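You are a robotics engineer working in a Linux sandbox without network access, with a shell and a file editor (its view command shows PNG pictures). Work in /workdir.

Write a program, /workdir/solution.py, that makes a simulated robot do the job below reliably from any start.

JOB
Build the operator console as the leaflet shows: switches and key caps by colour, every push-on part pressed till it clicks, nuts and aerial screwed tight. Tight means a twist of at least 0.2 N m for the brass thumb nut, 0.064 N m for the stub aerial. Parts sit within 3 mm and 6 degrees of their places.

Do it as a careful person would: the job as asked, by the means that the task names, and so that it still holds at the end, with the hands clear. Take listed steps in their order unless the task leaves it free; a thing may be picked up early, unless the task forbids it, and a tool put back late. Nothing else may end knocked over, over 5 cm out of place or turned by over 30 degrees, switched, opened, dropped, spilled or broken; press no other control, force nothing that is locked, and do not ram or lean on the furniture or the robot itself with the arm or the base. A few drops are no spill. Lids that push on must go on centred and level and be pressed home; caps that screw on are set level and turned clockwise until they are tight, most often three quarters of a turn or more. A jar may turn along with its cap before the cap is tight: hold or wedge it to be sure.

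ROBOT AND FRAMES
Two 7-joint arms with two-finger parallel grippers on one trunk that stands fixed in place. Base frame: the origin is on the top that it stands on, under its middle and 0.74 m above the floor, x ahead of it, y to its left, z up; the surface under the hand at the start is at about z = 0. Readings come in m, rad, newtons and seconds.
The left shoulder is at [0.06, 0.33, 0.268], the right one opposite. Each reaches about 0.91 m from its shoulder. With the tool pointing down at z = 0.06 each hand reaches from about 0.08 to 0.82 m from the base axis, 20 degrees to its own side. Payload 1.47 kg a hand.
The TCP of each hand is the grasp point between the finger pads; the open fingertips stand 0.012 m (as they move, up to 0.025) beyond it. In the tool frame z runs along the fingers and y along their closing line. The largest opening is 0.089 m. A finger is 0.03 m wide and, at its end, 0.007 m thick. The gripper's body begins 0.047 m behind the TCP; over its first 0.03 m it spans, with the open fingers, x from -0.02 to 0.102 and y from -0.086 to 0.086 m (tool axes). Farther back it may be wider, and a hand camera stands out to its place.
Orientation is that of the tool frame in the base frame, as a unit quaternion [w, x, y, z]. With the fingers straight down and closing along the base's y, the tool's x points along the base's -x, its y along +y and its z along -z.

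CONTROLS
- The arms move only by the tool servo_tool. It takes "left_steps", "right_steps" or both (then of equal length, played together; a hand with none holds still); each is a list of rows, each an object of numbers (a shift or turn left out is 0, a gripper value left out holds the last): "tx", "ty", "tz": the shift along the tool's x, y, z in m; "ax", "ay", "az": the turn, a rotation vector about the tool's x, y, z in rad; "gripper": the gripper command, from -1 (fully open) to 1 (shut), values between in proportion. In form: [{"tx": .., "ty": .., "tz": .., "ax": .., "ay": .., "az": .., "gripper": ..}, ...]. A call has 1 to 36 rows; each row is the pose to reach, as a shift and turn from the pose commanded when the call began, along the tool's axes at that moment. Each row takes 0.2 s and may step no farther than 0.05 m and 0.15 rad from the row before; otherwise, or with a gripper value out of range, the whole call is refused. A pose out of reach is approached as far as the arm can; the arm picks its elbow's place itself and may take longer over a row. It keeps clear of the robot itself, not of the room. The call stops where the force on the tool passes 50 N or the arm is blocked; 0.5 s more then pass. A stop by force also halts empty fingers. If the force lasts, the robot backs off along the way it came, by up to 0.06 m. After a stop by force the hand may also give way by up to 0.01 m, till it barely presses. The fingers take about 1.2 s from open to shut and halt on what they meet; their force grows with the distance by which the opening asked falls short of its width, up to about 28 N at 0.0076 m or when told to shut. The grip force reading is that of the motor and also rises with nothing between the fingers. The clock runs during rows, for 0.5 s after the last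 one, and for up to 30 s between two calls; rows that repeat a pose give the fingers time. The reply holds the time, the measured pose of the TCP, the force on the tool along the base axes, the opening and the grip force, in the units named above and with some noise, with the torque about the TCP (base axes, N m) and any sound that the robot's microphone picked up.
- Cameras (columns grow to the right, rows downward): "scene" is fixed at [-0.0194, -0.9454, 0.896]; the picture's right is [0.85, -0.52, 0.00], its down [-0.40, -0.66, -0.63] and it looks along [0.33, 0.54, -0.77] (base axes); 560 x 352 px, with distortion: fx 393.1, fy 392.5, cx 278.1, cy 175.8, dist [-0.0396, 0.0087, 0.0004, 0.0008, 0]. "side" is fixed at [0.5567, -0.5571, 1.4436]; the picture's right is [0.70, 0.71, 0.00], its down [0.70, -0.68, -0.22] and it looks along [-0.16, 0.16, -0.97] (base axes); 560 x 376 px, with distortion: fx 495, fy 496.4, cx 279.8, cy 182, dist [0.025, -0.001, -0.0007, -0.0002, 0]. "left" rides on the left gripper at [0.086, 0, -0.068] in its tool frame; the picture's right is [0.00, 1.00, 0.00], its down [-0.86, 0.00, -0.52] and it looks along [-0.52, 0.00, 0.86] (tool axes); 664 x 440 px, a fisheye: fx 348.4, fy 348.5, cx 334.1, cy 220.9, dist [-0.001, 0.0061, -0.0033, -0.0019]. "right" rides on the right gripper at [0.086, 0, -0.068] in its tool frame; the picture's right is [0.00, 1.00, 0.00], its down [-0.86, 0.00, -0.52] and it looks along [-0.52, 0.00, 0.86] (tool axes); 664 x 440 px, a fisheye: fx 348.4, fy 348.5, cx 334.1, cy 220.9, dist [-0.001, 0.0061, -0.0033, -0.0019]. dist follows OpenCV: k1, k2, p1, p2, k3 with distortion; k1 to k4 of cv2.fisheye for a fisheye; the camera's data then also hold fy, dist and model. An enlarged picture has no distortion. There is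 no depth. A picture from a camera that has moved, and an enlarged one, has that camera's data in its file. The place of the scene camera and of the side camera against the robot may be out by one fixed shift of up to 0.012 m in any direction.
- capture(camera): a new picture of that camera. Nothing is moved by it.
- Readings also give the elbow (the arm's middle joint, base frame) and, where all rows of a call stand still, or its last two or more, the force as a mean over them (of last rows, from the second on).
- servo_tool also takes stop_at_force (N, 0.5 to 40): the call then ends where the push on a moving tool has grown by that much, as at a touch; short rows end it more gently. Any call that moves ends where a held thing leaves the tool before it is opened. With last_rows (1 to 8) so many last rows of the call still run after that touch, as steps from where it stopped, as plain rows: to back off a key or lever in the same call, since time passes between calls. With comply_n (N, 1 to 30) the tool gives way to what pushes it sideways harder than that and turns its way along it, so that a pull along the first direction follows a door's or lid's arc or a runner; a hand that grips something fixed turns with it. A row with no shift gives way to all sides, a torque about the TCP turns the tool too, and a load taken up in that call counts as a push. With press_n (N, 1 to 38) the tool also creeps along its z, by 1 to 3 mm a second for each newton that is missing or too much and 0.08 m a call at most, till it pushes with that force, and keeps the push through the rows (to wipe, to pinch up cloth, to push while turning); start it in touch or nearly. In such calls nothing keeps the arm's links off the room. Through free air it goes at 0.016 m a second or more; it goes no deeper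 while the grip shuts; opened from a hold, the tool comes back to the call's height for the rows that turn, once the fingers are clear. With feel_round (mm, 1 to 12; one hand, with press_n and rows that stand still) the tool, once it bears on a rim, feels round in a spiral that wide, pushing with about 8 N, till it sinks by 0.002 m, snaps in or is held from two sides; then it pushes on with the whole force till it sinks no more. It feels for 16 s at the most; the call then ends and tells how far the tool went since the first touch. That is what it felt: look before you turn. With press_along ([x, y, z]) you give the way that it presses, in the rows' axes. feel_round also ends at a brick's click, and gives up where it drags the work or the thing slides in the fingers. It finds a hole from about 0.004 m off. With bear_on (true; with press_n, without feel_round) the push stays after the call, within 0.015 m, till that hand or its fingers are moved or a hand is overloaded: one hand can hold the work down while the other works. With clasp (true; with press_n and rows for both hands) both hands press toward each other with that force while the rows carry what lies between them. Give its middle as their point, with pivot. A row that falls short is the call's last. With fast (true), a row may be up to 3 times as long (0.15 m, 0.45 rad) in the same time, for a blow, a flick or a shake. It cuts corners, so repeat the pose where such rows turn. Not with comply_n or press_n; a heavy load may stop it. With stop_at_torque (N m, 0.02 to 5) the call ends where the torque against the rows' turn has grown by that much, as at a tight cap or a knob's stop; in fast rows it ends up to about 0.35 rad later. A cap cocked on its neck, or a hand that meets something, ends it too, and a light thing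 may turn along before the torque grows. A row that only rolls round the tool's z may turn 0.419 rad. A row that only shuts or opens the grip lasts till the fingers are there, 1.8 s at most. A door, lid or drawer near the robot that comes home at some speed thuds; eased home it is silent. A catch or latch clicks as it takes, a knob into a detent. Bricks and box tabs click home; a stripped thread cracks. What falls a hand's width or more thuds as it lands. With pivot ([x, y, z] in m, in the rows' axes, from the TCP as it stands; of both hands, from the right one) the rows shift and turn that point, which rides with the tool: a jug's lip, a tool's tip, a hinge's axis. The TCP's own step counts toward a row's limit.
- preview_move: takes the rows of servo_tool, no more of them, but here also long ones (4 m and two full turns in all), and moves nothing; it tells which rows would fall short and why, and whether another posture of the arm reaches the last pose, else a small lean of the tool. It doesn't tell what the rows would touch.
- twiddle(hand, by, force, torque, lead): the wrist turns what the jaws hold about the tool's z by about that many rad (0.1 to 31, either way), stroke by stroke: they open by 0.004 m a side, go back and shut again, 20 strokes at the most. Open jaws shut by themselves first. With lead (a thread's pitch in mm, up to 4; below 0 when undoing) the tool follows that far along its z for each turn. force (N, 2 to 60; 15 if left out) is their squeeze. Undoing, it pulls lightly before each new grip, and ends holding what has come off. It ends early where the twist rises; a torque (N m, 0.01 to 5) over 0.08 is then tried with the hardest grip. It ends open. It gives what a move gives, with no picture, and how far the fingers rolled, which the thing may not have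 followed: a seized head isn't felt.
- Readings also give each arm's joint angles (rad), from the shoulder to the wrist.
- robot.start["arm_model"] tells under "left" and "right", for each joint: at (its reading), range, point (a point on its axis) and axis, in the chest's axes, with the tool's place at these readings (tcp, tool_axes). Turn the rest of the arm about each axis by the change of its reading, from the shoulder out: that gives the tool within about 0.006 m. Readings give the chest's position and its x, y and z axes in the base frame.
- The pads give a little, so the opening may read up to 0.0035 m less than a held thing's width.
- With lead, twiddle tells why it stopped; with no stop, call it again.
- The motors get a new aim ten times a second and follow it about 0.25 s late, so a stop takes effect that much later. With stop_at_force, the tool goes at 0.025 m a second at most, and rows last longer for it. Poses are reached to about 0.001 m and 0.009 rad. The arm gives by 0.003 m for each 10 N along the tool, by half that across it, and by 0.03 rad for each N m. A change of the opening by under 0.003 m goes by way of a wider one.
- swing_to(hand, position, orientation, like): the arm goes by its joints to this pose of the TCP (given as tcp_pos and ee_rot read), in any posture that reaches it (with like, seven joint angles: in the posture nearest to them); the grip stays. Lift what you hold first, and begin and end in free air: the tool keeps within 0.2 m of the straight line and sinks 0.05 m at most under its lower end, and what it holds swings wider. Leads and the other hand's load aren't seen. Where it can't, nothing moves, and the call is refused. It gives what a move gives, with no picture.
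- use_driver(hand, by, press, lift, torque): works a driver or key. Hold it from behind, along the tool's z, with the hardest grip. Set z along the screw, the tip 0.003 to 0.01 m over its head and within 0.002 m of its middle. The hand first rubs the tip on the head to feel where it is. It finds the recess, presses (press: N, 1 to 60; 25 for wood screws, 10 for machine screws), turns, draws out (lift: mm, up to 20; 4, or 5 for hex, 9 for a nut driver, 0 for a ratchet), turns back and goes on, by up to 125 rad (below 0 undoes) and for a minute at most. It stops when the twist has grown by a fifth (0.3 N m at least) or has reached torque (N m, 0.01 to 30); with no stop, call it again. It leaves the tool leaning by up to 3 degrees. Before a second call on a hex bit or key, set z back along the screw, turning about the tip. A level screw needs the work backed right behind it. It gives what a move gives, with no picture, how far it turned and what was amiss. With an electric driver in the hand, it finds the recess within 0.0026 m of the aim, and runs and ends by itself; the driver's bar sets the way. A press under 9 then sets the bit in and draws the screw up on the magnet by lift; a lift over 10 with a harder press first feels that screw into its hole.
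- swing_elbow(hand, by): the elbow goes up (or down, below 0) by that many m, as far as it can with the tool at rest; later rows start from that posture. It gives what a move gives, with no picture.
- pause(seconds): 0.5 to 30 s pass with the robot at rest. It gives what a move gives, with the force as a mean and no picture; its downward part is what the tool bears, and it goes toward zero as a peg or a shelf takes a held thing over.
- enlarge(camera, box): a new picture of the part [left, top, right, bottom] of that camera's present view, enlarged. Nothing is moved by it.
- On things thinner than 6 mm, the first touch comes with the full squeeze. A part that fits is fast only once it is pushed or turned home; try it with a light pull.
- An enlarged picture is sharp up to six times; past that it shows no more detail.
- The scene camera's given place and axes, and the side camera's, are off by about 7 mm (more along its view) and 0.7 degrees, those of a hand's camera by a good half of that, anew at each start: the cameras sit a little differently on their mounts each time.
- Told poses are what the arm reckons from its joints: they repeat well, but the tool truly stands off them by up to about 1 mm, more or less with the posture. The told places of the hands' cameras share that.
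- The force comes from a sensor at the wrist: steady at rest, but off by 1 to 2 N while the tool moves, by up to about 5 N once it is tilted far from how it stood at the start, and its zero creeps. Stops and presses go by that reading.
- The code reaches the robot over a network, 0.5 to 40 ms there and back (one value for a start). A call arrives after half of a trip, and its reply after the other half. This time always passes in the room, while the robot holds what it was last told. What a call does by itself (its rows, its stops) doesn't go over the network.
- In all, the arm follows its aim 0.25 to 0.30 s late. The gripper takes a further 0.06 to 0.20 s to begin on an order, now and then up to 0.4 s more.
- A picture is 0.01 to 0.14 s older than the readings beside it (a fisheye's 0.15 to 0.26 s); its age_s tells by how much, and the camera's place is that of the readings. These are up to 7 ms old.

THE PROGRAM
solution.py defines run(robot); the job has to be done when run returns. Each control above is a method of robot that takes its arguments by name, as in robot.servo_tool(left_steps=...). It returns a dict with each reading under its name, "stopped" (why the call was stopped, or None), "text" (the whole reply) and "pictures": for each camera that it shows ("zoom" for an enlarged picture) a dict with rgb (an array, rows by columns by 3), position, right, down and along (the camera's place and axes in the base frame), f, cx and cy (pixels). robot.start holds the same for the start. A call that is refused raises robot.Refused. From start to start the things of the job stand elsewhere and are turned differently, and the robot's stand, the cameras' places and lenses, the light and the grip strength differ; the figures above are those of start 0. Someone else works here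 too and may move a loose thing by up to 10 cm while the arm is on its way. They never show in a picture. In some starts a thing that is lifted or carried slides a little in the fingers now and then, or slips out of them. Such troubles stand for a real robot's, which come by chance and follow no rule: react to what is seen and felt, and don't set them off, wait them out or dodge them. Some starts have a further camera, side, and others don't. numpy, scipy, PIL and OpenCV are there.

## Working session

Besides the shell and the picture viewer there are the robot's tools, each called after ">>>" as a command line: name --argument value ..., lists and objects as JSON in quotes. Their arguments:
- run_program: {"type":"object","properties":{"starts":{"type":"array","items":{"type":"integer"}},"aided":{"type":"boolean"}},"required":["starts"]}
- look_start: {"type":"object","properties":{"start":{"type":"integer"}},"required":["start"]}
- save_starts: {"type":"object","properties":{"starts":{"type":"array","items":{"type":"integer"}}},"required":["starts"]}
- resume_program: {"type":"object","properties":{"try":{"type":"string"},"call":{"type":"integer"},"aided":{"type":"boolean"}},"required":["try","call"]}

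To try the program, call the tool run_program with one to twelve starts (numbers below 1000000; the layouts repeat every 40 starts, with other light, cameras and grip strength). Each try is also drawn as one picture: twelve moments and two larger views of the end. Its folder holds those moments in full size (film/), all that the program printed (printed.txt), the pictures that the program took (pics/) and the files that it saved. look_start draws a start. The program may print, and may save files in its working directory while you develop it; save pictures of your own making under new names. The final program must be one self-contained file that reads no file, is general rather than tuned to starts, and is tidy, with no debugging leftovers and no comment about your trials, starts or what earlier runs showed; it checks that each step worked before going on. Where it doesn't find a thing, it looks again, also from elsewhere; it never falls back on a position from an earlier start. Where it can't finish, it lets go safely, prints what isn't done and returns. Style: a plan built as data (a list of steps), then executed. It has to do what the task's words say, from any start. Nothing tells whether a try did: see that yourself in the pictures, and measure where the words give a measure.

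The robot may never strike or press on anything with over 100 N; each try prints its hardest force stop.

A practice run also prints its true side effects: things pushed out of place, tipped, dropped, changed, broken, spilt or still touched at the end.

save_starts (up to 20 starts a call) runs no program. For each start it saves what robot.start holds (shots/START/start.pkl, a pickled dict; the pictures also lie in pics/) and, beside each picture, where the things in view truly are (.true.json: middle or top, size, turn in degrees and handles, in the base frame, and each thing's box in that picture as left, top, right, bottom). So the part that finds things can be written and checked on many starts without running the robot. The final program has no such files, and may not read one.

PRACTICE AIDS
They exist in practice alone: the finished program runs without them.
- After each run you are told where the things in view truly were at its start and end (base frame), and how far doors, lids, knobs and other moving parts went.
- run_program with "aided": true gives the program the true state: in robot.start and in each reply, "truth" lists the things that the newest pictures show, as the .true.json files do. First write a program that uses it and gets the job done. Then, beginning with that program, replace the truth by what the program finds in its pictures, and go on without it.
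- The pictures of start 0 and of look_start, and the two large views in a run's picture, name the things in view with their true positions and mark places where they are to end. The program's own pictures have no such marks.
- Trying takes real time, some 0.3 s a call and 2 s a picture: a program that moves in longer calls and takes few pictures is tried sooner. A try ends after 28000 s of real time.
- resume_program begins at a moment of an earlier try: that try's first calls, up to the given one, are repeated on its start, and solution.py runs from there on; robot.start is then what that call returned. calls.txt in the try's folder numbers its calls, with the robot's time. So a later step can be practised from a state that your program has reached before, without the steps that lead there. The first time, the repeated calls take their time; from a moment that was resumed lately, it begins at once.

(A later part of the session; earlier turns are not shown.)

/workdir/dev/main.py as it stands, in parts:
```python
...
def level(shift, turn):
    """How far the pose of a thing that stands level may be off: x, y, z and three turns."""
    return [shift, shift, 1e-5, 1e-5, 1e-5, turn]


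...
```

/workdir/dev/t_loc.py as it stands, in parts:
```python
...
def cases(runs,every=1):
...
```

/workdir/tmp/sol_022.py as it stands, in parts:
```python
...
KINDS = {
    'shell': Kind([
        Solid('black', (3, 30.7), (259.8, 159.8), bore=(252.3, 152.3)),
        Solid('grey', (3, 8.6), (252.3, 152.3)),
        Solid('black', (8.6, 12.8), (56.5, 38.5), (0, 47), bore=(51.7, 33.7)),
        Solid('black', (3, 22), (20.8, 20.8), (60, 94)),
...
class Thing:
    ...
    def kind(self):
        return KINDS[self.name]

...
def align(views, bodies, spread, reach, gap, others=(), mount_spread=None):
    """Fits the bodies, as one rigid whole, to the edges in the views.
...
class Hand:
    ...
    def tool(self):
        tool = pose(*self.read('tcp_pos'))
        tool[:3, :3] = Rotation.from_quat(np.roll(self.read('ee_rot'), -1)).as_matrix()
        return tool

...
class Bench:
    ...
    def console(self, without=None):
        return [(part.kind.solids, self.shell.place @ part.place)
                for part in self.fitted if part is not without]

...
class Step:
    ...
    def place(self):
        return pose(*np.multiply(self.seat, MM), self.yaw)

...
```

```bash
cd /workdir; sed -n 1,380p src/e_job.py
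```

```text
# ------------------------------------------------------------------------------ the plan

@dataclass
class Step:
    part: str
    onto: str               # the part of the console that guides it to its seat
    seat: tuple             # of the part's foot, in the shell's frame
    entry: float            # height of the foot at which the part first meets the console
    fixing: str             # 'click', 'lay' or 'screw'
    yaw: float = 0.0
    torque: float = 0.0     # N m at which a screwed part is tight
    turns: float = 0.0      # about how often it goes round till then
    lead: float = 0.0

    @property
    def place(self):
        return pose(*np.multiply(self.seat, MM), self.yaw)

    @property
    def travel(self):
        return (self.entry - self.seat[2]) * MM

    @property
    def thread(self):
        return self.turns * self.lead * MM


PLAN = [
    *(Step('motor', 'shell', (x, 47, 8.6), 13.9, 'click') for x in (-68, 68)),
    Step('battery', 'shell', (0, 47, 8.6), 12.8, 'lay', yaw=QUARTER),
    Step('board', 'shell', (0, -26, 10.3), 21, 'lay'),
    Step('encoder', 'board', (68, -2, 13.3), 16.9, 'click'),
    Step('joystick', 'board', (-72, -22, 13.3), 16.9, 'click'),
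    *(Step(f'{colour} switch', 'board', (x, -44, 13.3), 16.9, 'click') for colour, x in KEYS.items()),
    Step('plate', 'shell', (0, 0, 30.8), 49, 'lay'),
    *(Step('nut', 'shell', (x, 30, 33.8), 42.7, 'screw', torque=0.2, turns=6, lead=1.25)
      for x in (-112, 112)),
    *(Step(f'{colour} cap', f'{colour} switch', (x, -44, 37.7), 44.1, 'click') for colour, x in KEYS.items()),
    Step('knob', 'encoder', (68, -2, 37.3), 46.2, 'click'),
    Step('grip', 'joystick', (-72, -22, 39), 49, 'click'),
    Step('aerial', 'shell', (60, 94, 22), 28.3, 'screw', torque=0.064, turns=3, lead=1.1),
]

SURVEY = [(0.23, -0.15), (0.52, -0.15), (0.52, -0.45), (0.50, -0.75), (0.23, -0.75), (0.25, -0.45),
          (0.23, 0.15), (0.52, 0.15), (0.52, 0.45), (0.25, 0.45)]
ROOMY = 0.012           # a gap that is ample
NARROW = 0.002          # the least gap that the fingers go into
HOVER_HEIGHT = 0.08     # of the empty fingertips
JAW_PLAY = 0.012        # how much wider than a part the jaws open to take it
TIPPING_PITCH = 1.08    # at which a toppled part is put down
ATTEMPTS = 12           # for each step

# Holds as (pitch, offset of the part from the fingers' middle); a leaning finger uses its lower corner.
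LEANING_HOLDS = [(pitch, -0.016 * pitch) for pitch in (0, 0.25, -0.25, 0.5, -0.5)]
CRAMPED_HOLDS = [(pitch, aside) for pitch in np.linspace(-0.6, 0.6, 11) for aside in np.linspace(-0.02, 0.02, 9)]


def carry_height(kind):
    """Of a carried part's foot; a large one may pivot in the fingers and then hangs lower."""
    return 0.115 if kind.large else 0.065


def hover_height(kind):
    """By how much the hand stands above its grasp to look at a part."""
    return HOVER_HEIGHT - kind.tips + 0.05 * kind.large


@dataclass
class Grasp:
    hand: Hand
    stance: np.ndarray
    load: Thing             # the part as it is to be put down, with its pose in the tool frame
    width: float
    play: float
    cost: float             # of taking the part so
    seating: float = 0.0    # the cost of bringing it to its seat


# ------------------------------------------------------------------------------ the work

class Builder:
    def __init__(self, robot):
        self.robot, self.bench = robot, Bench()
        self.hands = [Hand(robot, 'right'), Hand(robot, 'left')]
        self.random = np.random.default_rng(0)
        self.failed_grasps = []

    # ---- getting about

    def gaps(self, hand, stances, opening=None, load=None, without=None):
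        return self.bench.clearances(*hand.spheres(stances, opening or hand.opening, load), without)

    def routes(self, hand, goal):
        """Clear ways to the goal, the shortest first: straight, or through one or two other stances."""
        start = hand.stance
        ends = self.gaps(hand, [start, goal], load=hand.load).min()
        least = min(ROOMY, ends - 0.2 * abs(ends))

        def detour(share):
            via = start + share * (goal - start)
            via[:3] += self.random.normal(0, [0.1, 0.1, 0.04]) * self.random.uniform(0.3, 1.5)
            via[2] = max(via[2], min(start[2], goal[2]))
            via[3] = self.random.choice([start[3], goal[3], hand.bearing(via) + self.random.uniform(0.6, 5.7)])
            return via

        def length(stances):
            return norm(np.diff(hand.between([start, start, *stances]), axis=0) * [1, 1, 1, 0.1, 0.1], axis=1).sum()

        def candidates():
            yield [goal]
            for shares in ([0.5], [0.15, 0.85]):
                yield from sorted(([*map(detour, shares), goal] for _ in range(250)), key=length)

        for stances in candidates():
            path = hand.between([start, *stances], 0.015, 0.08)
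            if hand.reach_to_spare(path) > min(0, hand.reach_to_spare(start)) - 0.002:
                if all(self.gaps(hand, path[first::4], load=hand.load).min() > least
                       for first in range(min(4, len(path)))):
                    yield stances

    def rise(self, hand):
        """Lifts the hand, or the part in it, above the things on the bench."""
        lowest = hand.aim[2, 3] - fingertip_reach(hand.opening) - HOVER_HEIGHT
        if hand.load:
            lowest = (hand.aim @ hand.load.place)[2, 3] - carry_height(hand.load.kind)
        if lowest < -0.003:
            hand.move(raised(hand.stance, -lowest), shift=0.02)

    def travel(self, hand, goal, then=()):
        """Moves to the goal if it, and the stances that are to follow, can be reached."""
        self.rise(hand)
        for stances in islice(self.routes(hand, goal), 3):
            if hand.can_follow([*stances, *then]):
                if hand.follow(stances):
                    hand.lift_elbow()
                    return True
                if hand.reading['stopped']:
                    raise Mishap(f'the {hand.name} hand met something on its way')
                break
        return False

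    def park(self, hand):
        if not self.travel(hand, hand.rest):
            hand.follow([raised(hand.stance, hand.rest[2] - hand.stance[2])])
        if hand.contorted or not hand.resting:
            hand.swing_home()

    def go(self, hand, goal, then=()):
        """Travels to the goal, with the other hand out of the way and both arms in their usual posture."""
        for each in sorted(self.hands, key=lambda each: each is hand):
            if each.contorted or not (each is hand or each.resting):
                self.park(each)
        return self.travel(hand, goal, then)

    # ---- looking

    def observe(self, point, distance):
        """A view of the point and what lies around it, from as straight above as can be."""
        point, options = np.r_[point[:2], 0.0], []
        for hand in self.hands:
            for turn in np.arange(-2.4, 2.5, 0.6):
                for pitch in (0.75, 0.55, 0.36, 0.18, 0):
                    stance = vantage(point, distance, hand.bearing(point) + np.pi + turn, pitch)
                    cost = abs(pitch - LOOK_ANGLE) + 0.1 * abs(turn) + norm(point[:2] - hand.shoulder)
                    if hand.reach_to_spare(stance) > 0.02:
                        options.append((cost, hand, stance))
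        options = [option for option in sorted(options, key=lambda option: option[0])
                   if self.gaps(option[1], option[2], WIDEST)[0] > 2 * ROOMY]
        for _, hand, stance in options[:6]:
            if self.go(hand, stance):
                if hand.opening < WIDEST - 0.005:
                    hand.set_jaws(WIDEST)
                return hand.look(point, 0.52 * distance)
        return None

    def survey(self):
        """Finds the shell and all that lies around it, and calibrates the cameras on the way."""
        bench = self.bench
        for hand in self.hands:
            hand.move(raised(hand.stance, max(0.35 - hand.stance[2], 0)))
            hand.swing_home()
        views = [view for spot in SURVEY if (view := self.observe(spot, 0.42))]
        for hand in self.hands:
            near = [view.image[::8, ::8] for view in views if view.lens is hand.lens][:2]
            hand.lens.grey = np.percentile(near, 45, axis=(0, 1, 2))
        bench.shell = bench.find_large('shell', views)
        if bench.shell is None:
            raise Mishap('the shell was not found')
        bench.fixtures[1:] = [(WALL, bench.shell.place)]
        for aside in (0.15, -0.15, 0):
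            if bench.note_leaflet(views).score > 0.25:
                break
            views += filter(None, [self.observe(apply(bench.shell.place, [aside, 0.2, 0]), 0.42)])
        else:
            raise Mishap('the leaflet was not found')
        bench.note_large(views)
        for hand in self.hands[::-1]:
            self.calibrate(hand, views)
        bench.note_large(views)
        leaflet = bench.note_leaflet(views)
        views += filter(None, [self.observe(apply(leaflet.place, [x, 0, 0]), 0.36) for x in (0.3, -0.3)])
        for view in views:
            bench.scan(view, view.eye, 0.36)

    def prepare(self):
        for _ in range(3):
            try:
                return self.survey()
            except Mishap as mishap:
                print(f'Survey: {mishap}')
        raise Impasse('the bench could not be surveyed')

    def calibrate(self, hand, views):
        """Finds how the camera truly sits on the hand, by viewing one large thing from all round."""
        subject = self.bench.shell
        if norm(subject.middle[:2] - hand.shoulder) > 0.62:
            subject = min([subject, *self.bench.named('plate'), *self.bench.named('board')],
                          key=lambda thing: abs(norm(thing.middle[:2] - hand.shoulder) - 0.4))
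        views = [view for view in views if view.lens is hand.lens and view.sees(subject.middle[None], border=30)[0]]
        for turn, pitch, distance in ((-2.3, 0, 0.2), (-1.1, 0.4, 0.33), (0, 0, 0.18), (1.1, 0.4, 0.2), (2.3, 0, 0.28)):
            stance = vantage(subject.middle, distance, hand.bearing(subject.middle) + np.pi + turn, pitch)
            if hand.reach_to_spare(stance) > 0 and self.gaps(hand, stance)[0] > 2 * ROOMY and self.go(hand, stance):
                views.append(hand.look(subject.middle, 0.15))
        if len(views) > 1:
            for reach in (0.02, 0.004):
                subject.place, _ = align(views, [subject.body], ON_BENCH, reach, 0.004,
                                         mount_spread=[0.005] * 3 + [0.008] * 3)

    def seek(self, part, spots):
        """Looks at one spot after another till one more such part has surely turned up."""
        def count():
            return sum(thing.score > QUITE_SURE for thing in bench.named(part))

        bench = self.bench
        known = count()
        for spot in spots + self.random.normal(0, 0.015, np.shape(spots)):
            if view := self.observe(spot, 0.36):
                if KINDS[part].large:
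                    bench.note_fallen(view, part)
                else:
                    bench.comb(view, part, spot, 0.15)
                    bench.scan(view, view.eye, 0.36)
            if count() > known:
                break

    def find(self, part):
        """The likeliest such loose part; it is sought anew all over the bench if none is known."""
        spots = sorted(SURVEY, key=lambda spot: norm(spot - self.bench.shell.middle[:2]))
        for shift in ((0, 0), (0.08, 0.15)):
            if not self.bench.named(part):
                self.seek(part, np.add(spots, shift))
        if not self.bench.named(part):
            raise Impasse(f'the {part} was not found')
        return self.bench.named(part)[0]

    def find_again(self, thing):
        """Seeks a thing around the place where it went missing."""
        bench = self.bench
        if thing is not bench.shell:
            around = 0.13 * np.array([(0, 0), (-1, 1), (1, -1), (-1, -1), (1, 1)])
            self.seek(thing.part, thing.middle[:2] + around)
        elif views := [view for y in (-0.2, 0.2, 0) if (view := self.observe(thing.middle + [0, y, 0], 0.42))]:
            if found := bench.find_large(bench.deck.name, views, thing.middle, bench.deck.middle[2]):
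                bench.shell.place = found.place @ inv(bench.deck.place)
            for view in views:
                bench.scan(view, view.eye, 0.36)

    def measure(self, hand, thing):
        """Looks closely at the thing and its neighbours, and returns it as it stands now."""
        bench = self.bench
        view = hand.look(thing.middle, 0.16 if thing.kind.large else 0.075)
        if thing.kind.large:
            bench.forget([thing])
            place, agreed = align([view], [thing.body], ASKEW if thing.stray else ON_BENCH, 0.008, 0.003, bench.screens())
            if agreed > 0.55:
                bench.things.append(Thing(thing.name, place, agreed, thing.stray))
        else:
            bench.review(view, thing.middle, 0.085)
        for other in bench.named(thing.part):
            if norm(other.middle - thing.middle) < 0.025:
                return other
        raise Loss(thing)

    def locate(self, view, step, screens=()):
        """Corrects the console's pose, and the view's camera, by what is seen round the step's seat."""
        bench = self.bench
        deck, guide = bench.deck, next(part for part in bench.fitted if part.name == step.onto)
        place, agreed = align([view], bench.console(), level(0.01, 0.05), 0.014, 0.002, screens)
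        trace('whole', agreed, step_of(inv(bench.shell.place @ step.place) @ place @ step.place))
        if agreed < 0.45:
            raise Loss(bench.shell)
        bench.shell.place, view.lens = place, copy(view.lens)
        place, agreed = align([view], [(deck.kind.solids, bench.shell.place @ deck.place)], level(0.001, 0.005),
                              0.002, 0.002, [*bench.console(deck), *screens], [0.001] * 3 + [0.004] * 3)
        trace('deck', agreed, step_of(inv(bench.shell.place @ step.place) @ place @ inv(deck.place) @ step.place))
        bench.shell.place = place @ inv(deck.place)
        place, agreed = align([view], [(guide.kind.solids, bench.shell.place @ guide.place)], level(0.001, 0.002),
                              0.002, 0.002 if guide.kind.large else 0.0007, [*bench.console(guide), *screens])
        trace('guide', agreed, step_of(inv(bench.shell.place @ step.place) @ place @ inv(guide.place) @ step.place), view=view, bodies=bench.console())
        if agreed > 0.45:
            bench.shell.place = place @ inv(guide.place)

    def see_load(self, hand, view, screens):
        """The held part's pose in the tool frame as the view shows it, and how well it agrees."""
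        load, kind = hand.load, hand.load.kind
        place, agreed = align([view], [(kind.solids, view.tool @ load.place)], level(0.002, 0.02),
                              0.003, 0.003 if kind.large else 0.001, screens)
        free, a2 = align([view], [(kind.solids, view.tool @ load.place)],
                              [0.004, 0.004, 0.004, 0.1, 0.1, 0.05], 0.005, 0.003 if kind.large else 0.001, screens)
        trace('held', agreed, step_of(inv(view.tool @ load.place) @ place)[[0, 1, 5]] * 1000, 'free', a2, step_of(inv(view.tool @ load.place) @ free), view=view, bodies=[(kind.solids, place)])
        return inv(view.tool) @ place, agreed

    def check_hold(self, hand, view):
        """The held part's pose in the tool frame, if it is still held as it was taken."""
        held, agreed = self.see_load(hand, view, self.bench.console())
        if norm(held[:3, 3] - hand.load.middle) > 0.0012 or agreed < (0.55 if hand.load.kind.large else 0.4) * hand.load.score:
            raise Mishap(f'the {hand.load.part} has slid in the fingers')
        return held

    # ---- choosing how to hold a part

    def grasp(self, hand, thing, heading, pitch, aside, width, play=JAW_PLAY):
        """The grasp that has the part so far aside from the fingers' middle; None if it cannot be had."""
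        kind = thing.kind
        corner = (0.0048 if kind.large else 0.0025) + FINGER_HALF * abs(np.sin(pitch)) + aside * np.sin(pitch)
        if corner > kind.tips + (0.007 if kind.large else 0.0035):
            return None
        tips = apply(thing.place, kind.hold) + [0, 0, max(kind.tips, corner)]
        stance = np.r_[tips - apply(tool_at([0, 0, 0, heading, pitch]), [aside, 0, fingertip_reach(width)]),
                       heading, pitch]
        path = np.array([raised(stance, by) for by in (0, 0.012, 0.035, hover_height(kind))])
        spare = hand.reach_to_spare(path)
        if spare < 0 or (gap := self.gaps(hand, path, width + play, without=thing).min()) < NARROW:
            return None
        cost = 3 * max(0, 1 - gap / ROOMY) + max(0, 1 - spare / 0.04)
        cost += 0.15 * abs(hand.twist(stance)) + self.random.uniform(0, 0.2)
        for failed in self.failed_grasps:
            if failed.hand is hand and norm(failed.stance[:2] - stance[:2]) < 0.03:
                cost += 1 + 1.5 * (abs(np.sin(failed.stance[3] - heading)) < 0.4) + 0.7 * (failed.stance[4] == pitch)
        place = pose(*thing.middle, yaw_of(thing.place) if kind.turns in (1, 2) else heading)
        load = Thing(thing.name, inv(tool_at(stance)) @ place, stray=thing.stray)
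        return Grasp(hand, stance, load, width, play, cost)

    def grasps(self, hand, thing, holds, play=JAW_PLAY):
        """The ways in which the hand can take the thing from where it stands."""
        kind = thing.kind
        count = 2 * len(kind.widths) if kind.turns else 16
        for index in range(count):
            heading = yaw_of(thing.place) * bool(kind.turns) + index * 2 * np.pi / count
            width = kind.widths[index % len(kind.widths)]
            farthest = max(0.0101, kind.widths[(index + 1) % len(kind.widths)] / 2 - 0.004)
            for pitch, aside in holds:
                if abs(aside) < farthest and (grasp := self.grasp(hand, thing, heading, pitch, aside, width, play)):
                    grasp.cost += 1.5 * abs(pitch) + 50 * abs(aside) + 0.6 * (kind.large and index % 2) + (play < JAW_PLAY)
                    yield grasp

    def seatings(self, hand, step, load, width):
        """The stances, best first, in which the hand can bring a part so held to its seat."""
        options, count = [], load.kind.turns or 12
        for turn in np.arange(count) * 2 * np.pi / count:
            stance = stance_of(self.bench.shell.place @ step.place @ pose(0, 0, 0, turn) @ inv(load.place))
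            # The fingertips are meant to end just over the seat's rim, so that gap is left out.
            path = np.array([raised(stance, by) for by in (0.004, 0.012, 0.03, carry_height(load.kind))])
            spare = hand.reach_to_spare(path)
            if spare > 0 and (gap := self.gaps(hand, path, width + 0.006).min()) > 0:
                ease = abs(hand.twist(stance)) * (1 if step.fixing == 'screw' else 0.15)
                options.append((3 * max(0, 1 - gap / 0.006) + max(0, 1 - spare / 0.06) + ease, stance))
        return sorted(options, key=lambda option: option[0])

    def direct_grasps(self, hand, thing, step):
        """The grasps from which the part can go straight to its seat."""
        seatings = None
        for grasp in self.grasps(hand, thing, [(0, 0), (0.25, 0), (-0.25, 0)] if thing.kind.large else [(0, 0)]):
            if seatings is None or thing.kind.turns in (1, 2):
                seatings = self.seatings(hand, step, grasp.load, grasp.width)
            if seatings:
                grasp.load.stray, grasp.seating = False, seatings[0][0] + 0.3 * hand.resting
                yield grasp

    def tipping_grasps(self, hand, thing):
```

```bash
cd /workdir; sed -n 381,720p src/e_job.py; cat src/z_debug.py; cat dev/t_loc3.py dev/t_loc.py dev/view.py
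```

```text
        """The grasps of a toppled part from which it can be put down so that it falls a quarter turn on."""
        kind, count = thing.kind, thing.kind.turns or 16
        ahead = min(0.009, FINGER_HALF + 0.003 - kind.size[0] / 2)
        pitch = -min(0.3, (kind.tips - 0.0025) / (FINGER_HALF + ahead))
        tool = tool_at([0, 0, 0, 0, TIPPING_PITCH])
        corner = apply(tool, [-FINGER_HALF, 0, fingertip_reach(kind.widths[0])])
        for heading in yaw_of(thing.place) + np.arange(count) * 2 * np.pi / count:
            facing = Thing(thing.name, pose(*thing.middle, heading))
            if grasp := self.grasp(hand, thing, heading, pitch, -ahead, kind.widths[0]):
                points = apply(tool @ inv(tool_at(grasp.stance)) @ facing.place, kind.points)
                landing = pose(*points.mean(0)[:2], min(points[:, 2].min(), corner[2] - 0.002))
                grasp.load = Thing(kind.tipped, inv(tool) @ landing, stray=True)
                yield grasp

    def onward_grasps(self, thing, step):
        """The grasps, best first, that bring the part to its seat or, if it is toppled, nearer to upright."""
        if abs(thing.middle[2]) > MM:
            return []
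        options = [grasp for hand in self.hands for grasp in (
            self.tipping_grasps(hand, thing) if thing.kind.tipped else self.direct_grasps(hand, thing, step))]
        return sorted(options, key=lambda grasp: grasp.cost + grasp.seating)

    def any_grasps(self, thing):
        """The grasps, best first, by which the thing can at least be moved elsewhere."""
        options = [grasp for hand in self.hands for grasp in self.grasps(hand, thing, LEANING_HOLDS)]
        if all(grasp.cost > 3 for grasp in options):
            options += [grasp for hand in self.hands for grasp in self.grasps(hand, thing, CRAMPED_HOLDS, 0.007)]
        return sorted(options, key=lambda grasp: grasp.cost)

    # ---- handling

    def approach(self, thing, grasp):
        """Goes over the thing, if the grasp can be reached from there."""
        hand = grasp.hand
        self.rise(hand)
        hand.set_jaws(grasp.width + grasp.play)
        return self.go(hand, raised(grasp.stance, hover_height(thing.kind)), then=[grasp.stance])

    def pick(self, thing, choices):
        """Takes the thing by the best of the grasps that choices gives for it; returns the hand."""
        for _ in range(6):
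            planned = next(iter(choices(thing)), None)
            if planned is None:
                break
            if not self.approach(thing, planned):
                self.failed_grasps.append(planned)
                continue
            thing = self.measure(planned.hand, thing)
            for grasp in choices(thing):
                alike = grasp.hand is planned.hand and norm(wrap(grasp.stance[3:] - planned.stance[3:])) < 0.2
                if alike and grasp.cost < planned.cost + 1:
                    self.take(thing, grasp)
                    return grasp.hand
        return None

    def take(self, thing, grasp):
        hand, load = grasp.hand, grasp.load
        hand.set_jaws(grasp.width + grasp.play)
        hand.settle(raised(grasp.stance, 0.055 - thing.kind.tips))
        if not hand.follow([grasp.stance], 0.01, stop_at_force=7):
            self.failed_grasps.append(grasp)
            raise Mishap(f'the fingers met something beside the {thing.name}')
        hand.set_jaws(0)
        if not 0.72 * grasp.width < hand.opening < grasp.width + 0.0025:
            self.failed_grasps.append(grasp)
            hand.set_jaws(max(grasp.width + grasp.play, hand.opening + 0.004))
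            raise Mishap(f'the fingers did not close on the {thing.name}')
        self.bench.forget([thing])
        # The jaws centre the part and square it to themselves.
        load.place[[0, 2], 3] = (inv(hand.tool) @ tool_at(grasp.stance) @ load.place)[[0, 2], 3]
        hand.load, hand.span = load, hand.opening
        if not load.stray:
            view = hand.look(thing.middle + [0, 0, thing.kind.size[2] / 2], 0.16 if thing.kind.large else 0.05)
            load.place, load.score = self.see_load(hand, view, [])
        self.rise(hand)

    def placings(self, hand):
        """Free poses on the bench for the held part, the roomy and handy ones first."""
        load, bench = hand.load, self.bench
        here = hand.aim @ load.place
        taker = min(self.hands, key=lambda other: norm(bench.shell.middle[:2] - other.shoulder))
        spots = [np.array([x, y]) for x in np.arange(0.12, 0.5, 0.03)
                 for y in bench.shell.middle[1] + np.arange(-0.42, 0.43, 0.03)]
        spots.sort(key=lambda spot: norm(spot - here[:2, 3]) + 0.5 * norm(spot - bench.shell.middle[:2])
                   + (not 0.24 < norm(spot - taker.shoulder) < 0.62))
        footprint = load_spheres(load.name, np.eye(4))
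        for room in (0.029, 0.018, 0.008):
            for spot in spots:
                for yaw in yaw_of(here) + np.array([0, 1, -1, 2, -2, 3, -3, 4]) * np.pi / 4:
                    thing = Thing(load.name, pose(*spot, 0, yaw), stray=load.stray and not load.kind.large)
                    stance = stance_of(thing.place @ inv(load.place))
                    path = np.array([raised(stance, by) for by in (0, 0.03, carry_height(load.kind))])
                    if hand.reach_to_spare(path) < 0.015:
                        continue
                    if bench.clearances(apply(thing.place, footprint[None, :, :3]), footprint[:, 3])[0] < room:
                        if load.kind.large:
                            continue
                        break
                    if self.gaps(hand, path, hand.span + JAW_PLAY).min() > min(room, ROOMY):
                        yield thing, stance
                        if not load.kind.turns:
                            break

    def set_down(self, hand):
        """Stands the held part on a free spot, if possible one from which it can go to its seat."""
        step = next(step for step in PLAN if step.part == hand.load.part)
        for choosy in (True, False):
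            for thing, stance in islice(self.placings(hand), 60):
                if choosy and not any(grasp.cost < 1.5 for grasp in self.onward_grasps(thing, step)):
                    continue
                if self.go(hand, raised(stance, carry_height(thing.kind)), then=[stance]):
                    if not hand.follow([raised(stance, 0.015)], 0.01, stop_at_force=5):
                        self.bench.things.append(Thing('clutter', thing.place, 0))
                        continue
                    hand.follow([raised(stance, -0.003)], 0.002, stop_at_force=3)
                    hand.let_go(JAW_PLAY)
                    self.bench.things.append(thing)
                    self.rise(hand)
                    return
        raise Impasse(f'there is no room to put the {hand.load.name} down')

    def make_room(self, thing):
        """Moves the nearest other part away from the thing."""
        near = [other for other in self.bench.near(thing.middle, 0.09) if other is not thing and other.kind.tips]
        for other in sorted(near, key=lambda other: norm(other.middle - thing.middle)):
            if hand := self.pick(other, self.any_grasps):
                self.set_down(hand)
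                return
        view = self.observe(thing.middle, 0.24)
        if view and not thing.kind.large:
            self.bench.review(view, thing.middle, 0.12)

    def fetch(self, step):
        """Gets the step's part into a hand that can seat it, by way of the bench if need be."""
        for _ in range(6):
            thing, hand = self.find(step.part), None
            onward = self.onward_grasps(thing, step)
            if onward and (onward[0].cost < 2.5 or all(onward[0].cost < grasp.cost + 1 for grasp in self.any_grasps(thing))):
                if thing.kind.large:
                    # A large part in the hand hides its seat, so that is looked at beforehand.
                    self.inspect_seat(onward[0], step)
                hand = self.pick(thing, lambda thing: self.onward_grasps(thing, step))
                if hand and not hand.load.stray:
                    return hand
            if hand := hand or self.pick(self.find(step.part), self.any_grasps):
                self.set_down(hand)
            else:
                self.make_room(self.find(step.part))
        self.bench.forget([thing for thing in self.bench.named(step.part) if thing.score < QUITE_SURE])
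        raise Mishap(f'no good hold on the {step.part} was found')

    # ---- fitting

    def inspect_seat(self, grasp, step):
        hand, stance = grasp.hand, self.seatings(grasp.hand, step, grasp.load, grasp.width)[0][1]
        self.rise(hand)
        hand.set_jaws(WIDEST)
        if self.go(hand, raised(stance, 0.075)):
            self.locate(hand.look(self.bench.shell.middle, 0.16), step)

    def line_up(self, hand, step):
        """Brings the held part over its seat, looks at both, and returns the stance that seats it."""
        bench, load = self.bench, hand.load
        lift = max(step.travel + 0.016, 0.028)
        for _, stance in self.seatings(hand, step, load, hand.span)[:4]:
            if self.go(hand, raised(stance, max(lift, carry_height(load.kind) - step.place[2, 3])), then=[stance]):
                break
        else:
            raise Mishap(f'the seat of the {step.part} cannot be reached')
        if load.kind.large:
            self.check_hold(hand, hand.look((hand.tool @ load.place)[:3, 3], 0.12))
        hand.move(raised(stance, lift))
        seated = inv(bench.shell.place) @ tool_at(stance) @ load.place
        view = hand.look(apply(bench.shell.place, seated[:3, 3]) + [0, 0, lift / 2], 0.16 if load.kind.large else 0.065)
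        held = self.check_hold(hand, view)
        if not load.kind.large:
            self.locate(view, step, [(load.kind.solids, view.tool @ held)])
            held, _ = self.see_load(hand, view, bench.console())
        # The pose of the hold is made up for by shifting and turning only; the pitch stays as it is.
        return np.r_[stance_of(bench.shell.place @ seated @ inv(held))[:4], stance[4]]

    def lower(self, hand, step, stance):
        """Lowers the held part into its guide, feeling round for it if need be; returns whether it is in."""
        hand.clicked = False
        hand.settle(raised(stance, step.travel + 0.0025))
        say('over', hand, stance)
        hand.follow([raised(stance, -0.003)], 0.0015, stop_at_force=3)
        say('touch', hand, stance)
        if not hand.clicked:
            hand.press(4 if step.fixing == 'screw' else 7)
            say('press', hand, stance)
        allowed = {'click': step.travel / 2 - 0.0005, 'lay': 0.0016, 'screw': step.thread + 0.0029}[step.fixing]
        if not hand.clicked and hand.tool[2, 3] - stance[2] > allowed:
            hand.press(9, feel_round=3)
            say('felt', hand, stance)
        return hand.clicked or hand.tool[2, 3] - stance[2] < allowed

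    def press_home(self, hand, step, stance):
        """Presses the entered part till it clicks: in the grip, or else on its top with the shut fingers."""
        for force in (13, 20):
            if not hand.clicked:
                hand.press(force)
                say(f'press{force}', hand, stance)
        hand.ease_off()
        hand.let_go(0.006)
        if hand.clicked:
            return
        part = Thing(step.part, self.bench.shell.place @ step.place)
        top = np.r_[hand.stance[:2], part.middle[2] + part.kind.size[2] + fingertip_reach(0), hand.stance[3:]]
        hand.move(raised(top, 0.008), shift=0.01)
        hand.set_jaws(0.003)
        if not hand.follow([raised(top, -0.003)], 0.002, stop_at_force=3):
            for force in (8, 16, 28):
                if not hand.clicked:
                    hand.press(force)
                    say(f'top{force}', hand, top)
            hand.ease_off()
        say('top', hand, top)
        if not hand.clicked:
            raise Loss(part)

    def screw_on(self, hand, step, stance):
        """Turns the part till it is tight; one that binds too early is undone. Returns whether it is on."""
        load, axis, turned = hand.load, np.r_[hand.tool[:2, 3], stance[2:]], 0.0
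        hand.load = None
        for _ in range(9):
            rolled, tight = hand.turn(10, step.lead, 1.5 * step.torque)
            turned += rolled
            say('turn', hand, axis)
            if hand.opening < hand.span / 2:
                raise Loss(Thing(step.part, self.bench.shell.place @ step.place))
            if tight:
                break
            # The hand drifts a little with each stroke.
            hand.settle(raised(axis, max(step.thread - turned / (2 * np.pi) * step.lead * MM, 0)))
        if tight and turned > 0.7 * 2 * np.pi * step.turns:
            return True
        for _ in range(3):
            hand.turn(-min(turned + 2 * np.pi, 25), -step.lead, 3 * step.torque)
            say('undo', hand, axis)
            if hand.opening < hand.span + 0.002:
                break
        else:
            hand.set_jaws(0)
        hand.load = load
        return False

    def fit(self, hand, step):
        """Fits the held part, taking aim afresh if it does not go on."""
        for _ in range(3):
            stance = self.line_up(hand, step)
            entered = self.lower(hand, step, stance)
            if entered and step.fixing == 'click':
                return self.press_home(hand, step, stance)
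            hand.ease_off()
            if entered and step.fixing == 'lay':
                return hand.let_go(0.006)
            if entered and self.screw_on(hand, step, stance):
                return None
            hand.move(raised(hand.stance, step.travel + 0.005), shift=0.004, stop_at_force=8)
        raise Mishap(f'the {step.part} did not go on')

    def shows_seated(self, view, step):
        bench, kind = self.bench, KINDS[step.part]
        if not kind.large:
            with suppress(Loss):
                self.locate(view, step, [(kind.solids, bench.shell.place @ step.place)])
        seat = bench.shell.place @ step.place
        spread = [0.002, 0.002, 0.005, 0.02, 0.02, 0.02] if kind.large else [3e-4, 3e-4, 0.005, 1e-3, 1e-3, 0.02]
        place, agreed = align([view], [(kind.solids, seat)], spread, 0.005, 0.003 if kind.large else 0.001, bench.console())
        trace('after', agreed, step_of(inv(seat) @ place), view=view, bodies=[(kind.solids, place)])
        return agreed > 0.4 and norm((place[:3, 3] - seat[:3, 3]) / [0.003, 0.003, 0.004]) < 1

    def check_seat(self, hand, step):
        """Backs away from the fitted part and sees, from elsewhere too if need be, that it has stayed."""
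        part = Thing(step.part, self.bench.shell.place @ step.place)
        hand.follow([raised(hand.stance, 0.035)], 0.01)
        if self.shows_seated(hand.look(part.middle + [0, 0, 0.01], 0.16 if part.kind.large else 0.065), step):
            return
        for aside in ((-0.08, 0), (0, 0.08), (0, -0.08)):
            view = self.observe(part.middle[:2] + aside, 0.28)
            if view and self.shows_seated(view, step):
                return
        raise Loss(part)

    def carry_out(self, step):
        """Does one step of the plan, starting afresh from what is seen whenever it goes amiss."""
        bench, lost, fast = self.bench, None, False
        for _ in range(ATTEMPTS):
            try:
                for hand in self.hands:
                    if hand.load:
                        self.set_down(hand)
                if lost:
                    self.find_again(lost)
                    lost = None
                # A part that was felt to go home, and then turns up on its seat, is not pulled at.
                if not (fast and (seated := bench.on_seat(step))):
                    fast, seated = False, []
                    hand = self.fetch(step)
                    self.fit(hand, step)
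                    fast = step.fixing != 'lay'
                    self.check_seat(hand, step)
                bench.forget(seated)
                bench.fitted.append(Thing(step.part, step.place))
                return
            except (Mishap, self.robot.Refused) as mishap:
                print(f'{step.part}: {mishap}')
                trace('MISHAP', mishap)
                if isinstance(mishap, Loss):
                    lost = mishap.thing
        raise Impasse(f'the {step.part} could not be fitted')

    def withdraw(self):
        """Puts down whatever is still held and takes both hands clear."""
        for hand in self.hands:
            try:
                if hand.load:
                    self.set_down(hand)
                self.park(hand)
            except (Mishap, Impasse, self.robot.Refused) as trouble:
                print(f'While withdrawing: {trouble}')


def run(robot):
    builder, undone = Builder(robot), list(PLAN)
    try:
        builder.prepare()
        while undone:
            builder.carry_out(undone[0])
            undone.pop(0)
    except (Mishap, Impasse, robot.Refused) as trouble:
        print(f'Stopped: {trouble}. Not fitted: {", ".join(step.part for step in undone)}.')
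    else:
        print('The console is built.')
    builder.withdraw()


# ---- debug
import pickle, time as _time, traceback as _tb, os as _os
_LOG = open('log.txt', 'w', buffering=1); _T0 = _time.time(); _STATE = {}; _VIEWS = []
_os.makedirs('v', exist_ok=True)
def _fmt(a):
    if isinstance(a, np.ndarray) and a.shape == (6,): return f'{(a[:3]*1000).round(1).tolist()}mm {(a[3:]*1000).round().astype(int).tolist()}mrad'
    if isinstance(a, np.ndarray): return str(a.round(3).tolist())
    if isinstance(a, float): return f'{a:.4g}' if abs(a) < .1 else f'{a:.2f}'
    return str(a)
def trace(*a, view=None, bodies=()):
    if view is not None:
        view.rec.setdefault('bodies', []).append([(s, p.copy()) for s, p in bodies]); view.rec['tag'] += ' ' + str(a[0]); view.rec['mount'] = view.lens.mount.copy()
    if a[0]: print(f"[{_STATE.get('t', 0):.0f}/{_time.time()-_T0:.0f}]", *map(_fmt, a), *([f"v{view.rec['i']}"] if view is not None else []), file=_LOG)
def extra(hand): return [l for l in hand.reading['text'].split('\n') if l and not l.startswith(('left_', 'right_', 'chest', 'time_s', 'strokes')) and 'joints allow' not in l and 'changed by as much' not in l]
def say(tag, hand, stance):
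    trace(tag, round((hand.tool[2, 3] - stance[2]) / MM, 1), ((hand.tool[:2, 3] - stance[:2]) / MM).round(1), 'F', hand.read('ft_force').round(0).astype(int), *([extra(hand)] if extra(hand) else []))
def _world():
    b = _STATE['b'].bench
    return b.shell and (b.shell.place.copy(), [(t.name, t.place.copy(), t.score, t.stray) for t in b.things], [(t.name, t.place) for t in b.fitted])
_look = Hand.look
def _look2(self, point, radius):
    v = _look(self, point, radius); p = _STATE['zoom']; i = len(_VIEWS); cv2.imwrite(f'v/{i}.png', p['rgb'][:, :, ::-1])
    v.rec = dict(i=i, f=p['f'], cx=p['cx'], cy=p['cy'], tool=v.tool, w=self.opening, world=_world(), hand=self.name, mount=self.lens.mount.copy(), grey=self.lens.grey, tag='', t=_STATE.get('t'), point=np.array(point), load=self.load and (self.load.name, self.load.place.copy()), q=self.read('joint angles'))
    _VIEWS.append(v.rec); return v
Hand.look = _look2
def _wrap(cls, name, after):
    f = getattr(cls, name)
    def g(self, *a, **k):
        try: r = f(self, *a, **k)
        except Mishap as e: raise
        after(self, r, *a, **k); return r
    setattr(cls, name, g)
_d = lambda t: f'{t.name}({t.middle[0]:.3f},{t.middle[1]:.3f},{f"z{t.middle[2]*1000:.0f}," if abs(t.middle[2]) > .001 else ""}{np.degrees(yaw_of(t.place)):.0f};{t.score:.2f})'
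_wrap(Builder, 'calibrate', lambda s, r, h, *a: trace('mount', h.name, step_of(inv(Lens.NOMINAL) @ h.lens.mount), _d(s.bench.shell), s.bench.shell.middle))
_wrap(Builder, 'survey', lambda s, r: trace('survey', *map(_d, [t for t in s.bench.things if t.name != 'clutter'])))
_wrap(Builder, 'measure', lambda s, r, h, t: trace('measured', _d(r), 'moved', ((r.middle - t.middle)[:2] * 1000).round(1), f'v{len(_VIEWS)-1}'))
_wrap(Builder, 'pick', lambda s, r, *a: trace('picked', *((r.name, 'w', r.opening, 'gf', float(r.read('grasp_force')), r.stance.round(2), 'q', r.read('joint angles').round(1).tolist()) if r else ('NONE',))))
_wrap(Hand, 'swing_home', lambda s, r, *a: _STATE['b'].bench.shell and trace('swung', s.name))
_wrap(Builder, 'go', lambda s, r, h, g, **k: r or trace('no way', h.name, g))
_wrap(Builder, 'set_down', lambda s, r, h, *a: trace('set down', _d(s.bench.things[-1])))
_wrap(Builder, 'observe', lambda s, r, p, *a, **k: s.bench.shell and trace('observe', np.array(p[:2]), r and f"v{r.rec['i']}"))
class _Spy:
    def __init__(s, r): s._r = r; s.start = r.start; s.Refused = r.Refused
    def __getattr__(s, n):
        def f(**k):
            if _STATE.get('n', 0) > 1900 and not _STATE.get('cap'): _STATE['cap'] = 1; raise Impasse('call cap')
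            try: r = getattr(s._r, n)(**k)
            except s.Refused as e: trace('REFUSED', n, str(e)[:200]); raise
            _STATE['t'] = r.get('time_s', _STATE.get('t', 0)); _STATE['n'] = _STATE.get('n', 0) + 1
            if n == 'swing_elbow': _STATE['elbows'] = _STATE.get('elbows', 0) + 1; trace('elbow', k['hand'], np.round(_STATE['q'][k['hand']][1:3], 1), np.round(r[k['hand'] + '_joint angles'][1:3], 1), ((np.array(r[k['hand'] + '_tcp_pos']) - _STATE['p'][k['hand']]) * 1000).round(1), r['stopped'] or '')
            if 'left_tcp_pos' in r: _STATE['q'] = {h: r[h + '_joint angles'] for h in ('left', 'right')}; _STATE['p'] = {h: np.array(r[h + '_tcp_pos']) for h in ('left', 'right')}
            if n == 'enlarge': _STATE['zoom'] = r['pictures']['zoom']
            if n == 'preview_move' and 'short' in r['text']: trace('preview', r['text'][:200])
            odd = [l for l in r['text'].split('\n') if l.startswith('heard') and 'snap' not in l]
            if odd or (r['stopped'] and 'stop_at_force' not in k and 'feel_round' not in k and n != 'twiddle') or (r['stopped'] and 'left' in r['stopped'].replace('left hand','').replace('left tool','')): trace('!!', n, r['stopped'], odd)
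            return r
        return f
_init = Builder.__init__
def _init2(self, robot): _STATE['b'] = self; _init(self, robot)
Builder.__init__ = _init2
_co = Builder.carry_out
def _co2(self, step):
    _STATE['step'] = step
    _STATE.setdefault('snaps', []).append(pickle.dumps(dict(call=_STATE['n'], step=next(i for i, s in enumerate(PLAN) if s is step), shell=self.bench.shell.place, things=[(t.name, t.place, t.score, t.stray) for t in self.bench.things], fitted=[(t.name, t.place) for t in self.bench.fitted], lens=[(h.lens.mount, h.lens.grey) for h in self.hands])))
    trace('=====', step.part, 'call', _STATE['n']); return _co(self, step)
Builder.carry_out = _co2
_run = run
def run(robot):
    try: _run(_Spy(robot))
    except Exception: print(_tb.format_exc()[-900:]); trace(_tb.format_exc())
    finally:
        for r in _VIEWS: r['bodies'] = [[([s.__dict__ for s in so], p) for so, p in b] for b in r.get('bodies', [])]
        pickle.dump(dict(views=_VIEWS, snaps=_STATE.get('snaps'), grey={h.name: h.lens.grey for h in _STATE['b'].hands}), open('log.pkl', 'wb')); trace('end')
from t_loc import *
rng=np.random.default_rng(0); out=[]
for r,v,b,step,ref,scr,cam in cases(sys.argv[1:],1):
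    B=Builder(FakeRobot()); B.bench=b; T=[]; main.trace=lambda *a,**k: T.append(a)
    try: B.locate(v,step,scr); e=norm((b.shell.place@step.place-ref@step.place)[:2,3])*1000
    except Loss: e=-1
    out.append((e,T[0][1]))
    if e>.6 or e<0 or T[0][1]<.53: print(r,v.rec['i'],step.part,v.rec['tag'],round(e,2),[round(t[1],2) for t in T],flush=True)
out=np.array(out); print(len(out),np.percentile(out[:,0],[50,90,99]),np.percentile(out[:,1],[0,1,10]))
from view import *
import time
main.trace=lambda *a,**k: None
def world(v):
    s,th,fi=v.rec['world']; b=Bench(); b.shell=Thing('shell',s.copy()); b.things=[Thing(*t) for t in th]; b.fitted=[Thing(*t) for t in fi]; return b
def cases(runs,every=1):
    for r in runs:
        d,L=rundata(r); last=None
        for rec in L['views']:
            if rec['tag']=='' and rec['world'] is not None: last=None
            if 'guide' not in rec['tag'] or rec['i']%every: continue
            v=getview(d,L,rec['i']); b=world(v); step=PLAN[len(b.fitted)-1]
            k=[t for t in rec['tag'].split()].index('guide'); ref=rec['bodies'][k][0][1]
            snapm=pickle.loads(L['snaps'][0])['lens'][0 if rec['hand']=='right' else 1][0]; cam=v.lens.mount.copy(); v.lens.mount=snapm
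            if rec['load']: scr=[(KINDS[rec['load'][0]].solids,v.tool@rec['load'][1])]
            elif 'after' in rec['tag']: scr=[(KINDS[step.part].solids,b.shell.place@step.place)]
            else: scr=[]
            yield r,v,b,step,ref,scr,cam
def whole(v,b,scr,mode):
    v.lens=copy(v.lens); P=b.shell.place
    if mode=='deck':
        dk=b.deck; pl,ag=align([v],[(dk.kind.solids,P@dk.place)],[.004,.004,1e-5,1e-5,1e-5,.02],.004,.002,[*b.console(dk),*scr],[.001]*3+[.004]*3); return pl@inv(dk.place),ag
    if mode=='all4': return align([v],b.console(),[.004,.004,1e-5,1e-5,1e-5,.02],.004,.002,scr)
    if mode=='all8': return align([v],b.console(),[.006,.006,1e-5,1e-5,1e-5,.03],.008,.002,scr)
    if mode=='all12': return align([v],b.console(),[.01,.01,1e-5,1e-5,1e-5,.05],.014,.002,scr)
if __name__=='__main__':
    rng=np.random.default_rng(0); out=[]; t=time.time()
    for r,v,b,step,ref,scr,cam in cases(sys.argv[2:],2):
        lens=v.lens; P=b.shell.place.copy()
        for size in (0,.004,.009):
            a=rng.uniform(0,7); b.shell.place=(ref@pose(size*np.cos(a),size*np.sin(a),0,size*3*rng.normal())) if size else P
            for mode in('deck','all4','all8','all12'):
                v.lens=lens; pl,ag=whole(v,b,scr,mode); e=norm((pl@step.place-ref@step.place)[:2,3])
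                out.append((r,v.rec['i'],step.part,'after' in v.rec['tag'],size,mode,e,ag))
    pickle.dump(out,open(sys.argv[1],'wb')); print(len(out),time.time()-t)
# usage: view.py run ids...  -> tmp/view.png
from load import *
from PIL import Image, ImageDraw
def rundata(run):
    d=glob.glob(f'/workdir/runs/{run}*')[0] if '_' not in run else f'/workdir/runs/{run}'
    return d,pickle.load(open(d+'/log.pkl','rb'))
def getview(d,L,i,lens=None):
    r=L['views'][i]; rgb=np.array(Image.open(f'{d}/v/{i}.png').convert('RGB'))
    if lens is None:
        lens=Lens(); lens.mount=r['mount']; lens.grey=L['grey'][r['hand']]
    v=View(dict(rgb=rgb,f=r['f'],cx=r['cx'],cy=r['cy']),r['tool'],r['w'],lens); v.rgb=rgb; v.rec=r; return v
def solids(ds):
    o=[]
    for dd in ds:
        s=Solid.__new__(Solid); s.__dict__.update(dd); o.append(s)
    return o
def draw(v,groups,size=760,gap=0.001):
    im=Image.fromarray(v.rgb); k=size/max(im.size); im=im.resize((int(im.size[0]*k),int(im.size[1]*k)),Image.LANCZOS); dr=ImageDraw.Draw(im)
    for g,c in zip(groups,['magenta','cyan','lime','red']*3):
        try: pts,px,_,_=expected_edges(v,g,[],gap)
        except Exception as e: continue
        for x,y in (px+.5)*k-.5: dr.point([(x,y),(x+1,y)],fill=c)
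    dr.text((4,4),f"{v.rec['i']} {v.rec['tag']}",fill='yellow'); return im
def sheet(ims,name='/workdir/tmp/view.png',cols=2):
    cols=min(cols,len(ims)); w=max(i.size[0] for i in ims); h=max(i.size[1] for i in ims)
    S=Image.new('RGB',(w*cols,h*((len(ims)+cols-1)//cols)))
    for k,i in enumerate(ims): S.paste(i,(w*(k%cols),h*(k//cols)))
    S.save(name)
def snap(L,k):
    s=pickle.loads(L['snaps'][k]); b=Bench(); b.shell=Thing('shell',s['shell']); b.things=[Thing(*t) for t in s['things']]; b.fitted=[Thing(*t) for t in s['fitted']]; return s,b
if __name__=='__main__':
    d,L=rundata(sys.argv[1]); ids=[int(a) for a in sys.argv[2:]]; n=len(ids); cols=1 if n==1 else 2 if n<=4 else 3 if n<=9 else 4; size=[1000,760,520,400][cols-1]
    ims=[]
    for i in ids:
        v=getview(d,L,i); G=[[(solids(so),p) for so,p in b] for b in v.rec['bodies']]
        if os.environ.get('RAW'): G=[]
        ims.append(draw(v,G,size,0.002))
    sheet(ims,cols=cols)
class FakeRobot:
    start={f'{n}_{k}':v for n in('left','right') for k,v in dict(tcp_pos=[.3,0,.3],ee_rot=[0,0,1,0],gripper_width=.088).items()}
    def capture(s,camera): return dict(pictures={camera:None})
def builder(L,k):
    s,b=snap(L,k); B=Builder(FakeRobot()); B.bench=b
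    for h,(m,g) in zip(B.hands,s['lens']): h.lens.mount=m; h.lens.grey=g; h.aim=tool_at(h.rest)
    return s,B
def culprit(bench,stance,spheres,without=None):
    T=tool_at(stance); C=apply(T,spheres[:,:3]); best=(9,)
    names=['feet']+[t.name for t in bench.things if t is not without]+['wall','shell']+[t.name for t in bench.fitted]
    for n,(so,pl) in zip(names,bench.scene(without)):
        for j,s in enumerate(so):
            g=s.distance(apply(inv(pl),C))-spheres[:,3]; i=g.argmin()
            if g[i]<best[0]: best=(round(g[i]*1000,1),n,j,(spheres[i]*1000).round().tolist()) if g[i]*1000<best[0] else best
            if g[i]*1000<best[0]: best=(round(g[i]*1000,1),n,j,(spheres[i]*1000).round().tolist())
    return best
```

```bash
cd /workdir/dev; grep -n "def locate" -A22 ../tmp/sol_022.py; cat > t_loc4.py <<'E'
from t_loc import *
def guide_fit(v,b,step,scr):
    guide=next(p for p in b.fitted if p.name==step.onto)
    pl,ag=align([v],[(guide.kind.solids,b.shell.place@guide.place)],level(.001,.002),.002,.002 if guide.kind.large else .0007,[*b.console(guide),*scr])
    if ag>.45: b.shell.place=pl@inv(guide.place)
    return ag
MS=[.001]*3+[.004]*3
def deck_fit(v,b,scr,sp,reach):
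    dk=b.deck; pl,ag=align([v],[(dk.kind.solids,b.shell.place@dk.place)],sp,reach,.002,[*b.console(dk),*scr],MS); b.shell.place=pl@inv(dk.place); return ag
out=[]
for r,v,b,step,ref,scr,cam in cases(sys.argv[1:],1):
    if not v.rec['load'] or KINDS[v.rec['load'][0]].large: continue
    tags=v.rec['tag'].split()
    if tags[-1]!='held': continue
    refheld=v.rec['bodies'][-1][0][1]; rel0=(refheld[:3,3]-(ref@step.place)[:3,3])[:2]
    lens0=v.lens; so=KINDS[v.rec['load'][0]].solids; load=v.tool@v.rec['load'][1]
    held,_=align([v],[(so,load)],level(.002,.02),.003,.001,b.console()); scr=[(so,held)]
    W,agw=align([v],b.console(),level(.01,.05),.014,.002,scr); row=[]
    for mode in 'ABCD':
        v.lens=copy(lens0); b.shell.place=W.copy()
        if mode=='A': deck_fit(v,b,scr,level(.001,.005),.002)
        if mode=='B': deck_fit(v,b,scr,level(.004,.02),.004)
        if mode=='C': b.shell.place,_=align([v],b.console(),level(.004,.02),.003,.002,scr,MS)
        ag=guide_fit(v,b,step,scr)
        h,_=align([v],[(so,load)],level(.002,.02),.003,.001,b.console())
        row.append(((h[:3,3]-(b.shell.place@step.place)[:3,3])[:2]-rel0,ag,norm(((b.shell.place-W)@step.place)[:2,3])))
    out.append((r,v.rec['i'],step.part,agw,row))
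pickle.dump(out,open('../tmp/loc4_%s.pkl'%sys.argv[1],'wb'))
E
ls ../runs | grep 022; (OMP_NUM_THREADS=1 timeout 550 python3 t_loc4.py 022_start32 022_start33 022_start37 022_start58 022_start56 &  OMP_NUM_THREADS=1 timeout 550 python3 t_loc4.py 022_start38 022_start39 022_start48 022_start66 ; wait); ls ../tmp/loc4*
```

```text
1336:    def locate(self, view, step, screens=()):
1337-        """Corrects the console's pose, and the view's camera, by what is seen round the step's seat."""
1338-        bench = self.bench
1339-        deck, guide = bench.deck, next(part for part in bench.fitted if part.name == step.onto)
1340-        view.lens = copy(view.lens)
1341-        place, agreed = align([view], [(deck.kind.solids, bench.shell.place @ deck.place)],
1342-                              [0.004, 0.004, 1e-5, 1e-5, 1e-5, 0.02], 0.004, 0.002,
1343-                              [*bench.console(deck), *screens], [0.001] * 3 + [0.004] * 3)
1344-        trace('deck', agreed, step_of(inv(bench.shell.place @ step.place) @ place @ inv(deck.place) @ step.place))
1345-        if agreed < 0.35:
1346-            raise Loss(bench.shell)
1347-        bench.shell.place = place @ inv(deck.place)
1348-        place, agreed = align([view], [(guide.kind.solids, bench.shell.place @ guide.place)],
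1349-                              [0.001, 0.001, 1e-5, 1e-5, 1e-5, 0.002], 0.002, 0.002 if guide.kind.large else 0.0007,
1350-                              [*bench.console(guide), *screens])
1351-        trace('guide', agreed, step_of(inv(bench.shell.place @ step.place) @ place @ inv(guide.place) @ step.place), view=view, bodies=bench.console())
1352-        if agreed > 0.45:
1353-            bench.shell.place = place @ inv(guide.place)
1354-
1355-    def see_load(self, hand, view, screens):
1356-        """The held part's pose in the tool frame as the view shows it, and how well it agrees."""
1357-        load, kind = hand.load, hand.load.kind
1358-        place, agreed = align([view], [(kind.solids, view.tool @ load.place)],
022_start32
022_start33
022_start36
022_start37
022_start38
022_start39
022_start42
022_start48
022_start56
022_start58
022_start66
022_start75
../tmp/loc4_022_start38.pklTraceback (most recent call last):
  File "/workdir/dev/t_loc4.py", line 11, in <module>
    for r,v,b,step,ref,scr,cam in cases(sys.argv[1:],1):
                                  ~~~~~^^^^^^^^^^^^^^^^
  File "/workdir/dev/t_loc.py", line 12, in cases
    v=getview(d,L,rec['i']); b=world(v); step=PLAN[len(b.fitted)-1]
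  File "/workdir/dev/view.py", line 10, in getview
    lens=Lens(); lens.mount=r['mount']; lens.grey=L['grey'][r['hand']]
         ^^^^
NameError: name 'Lens' is not defined. Did you mean: 'lens'?
```

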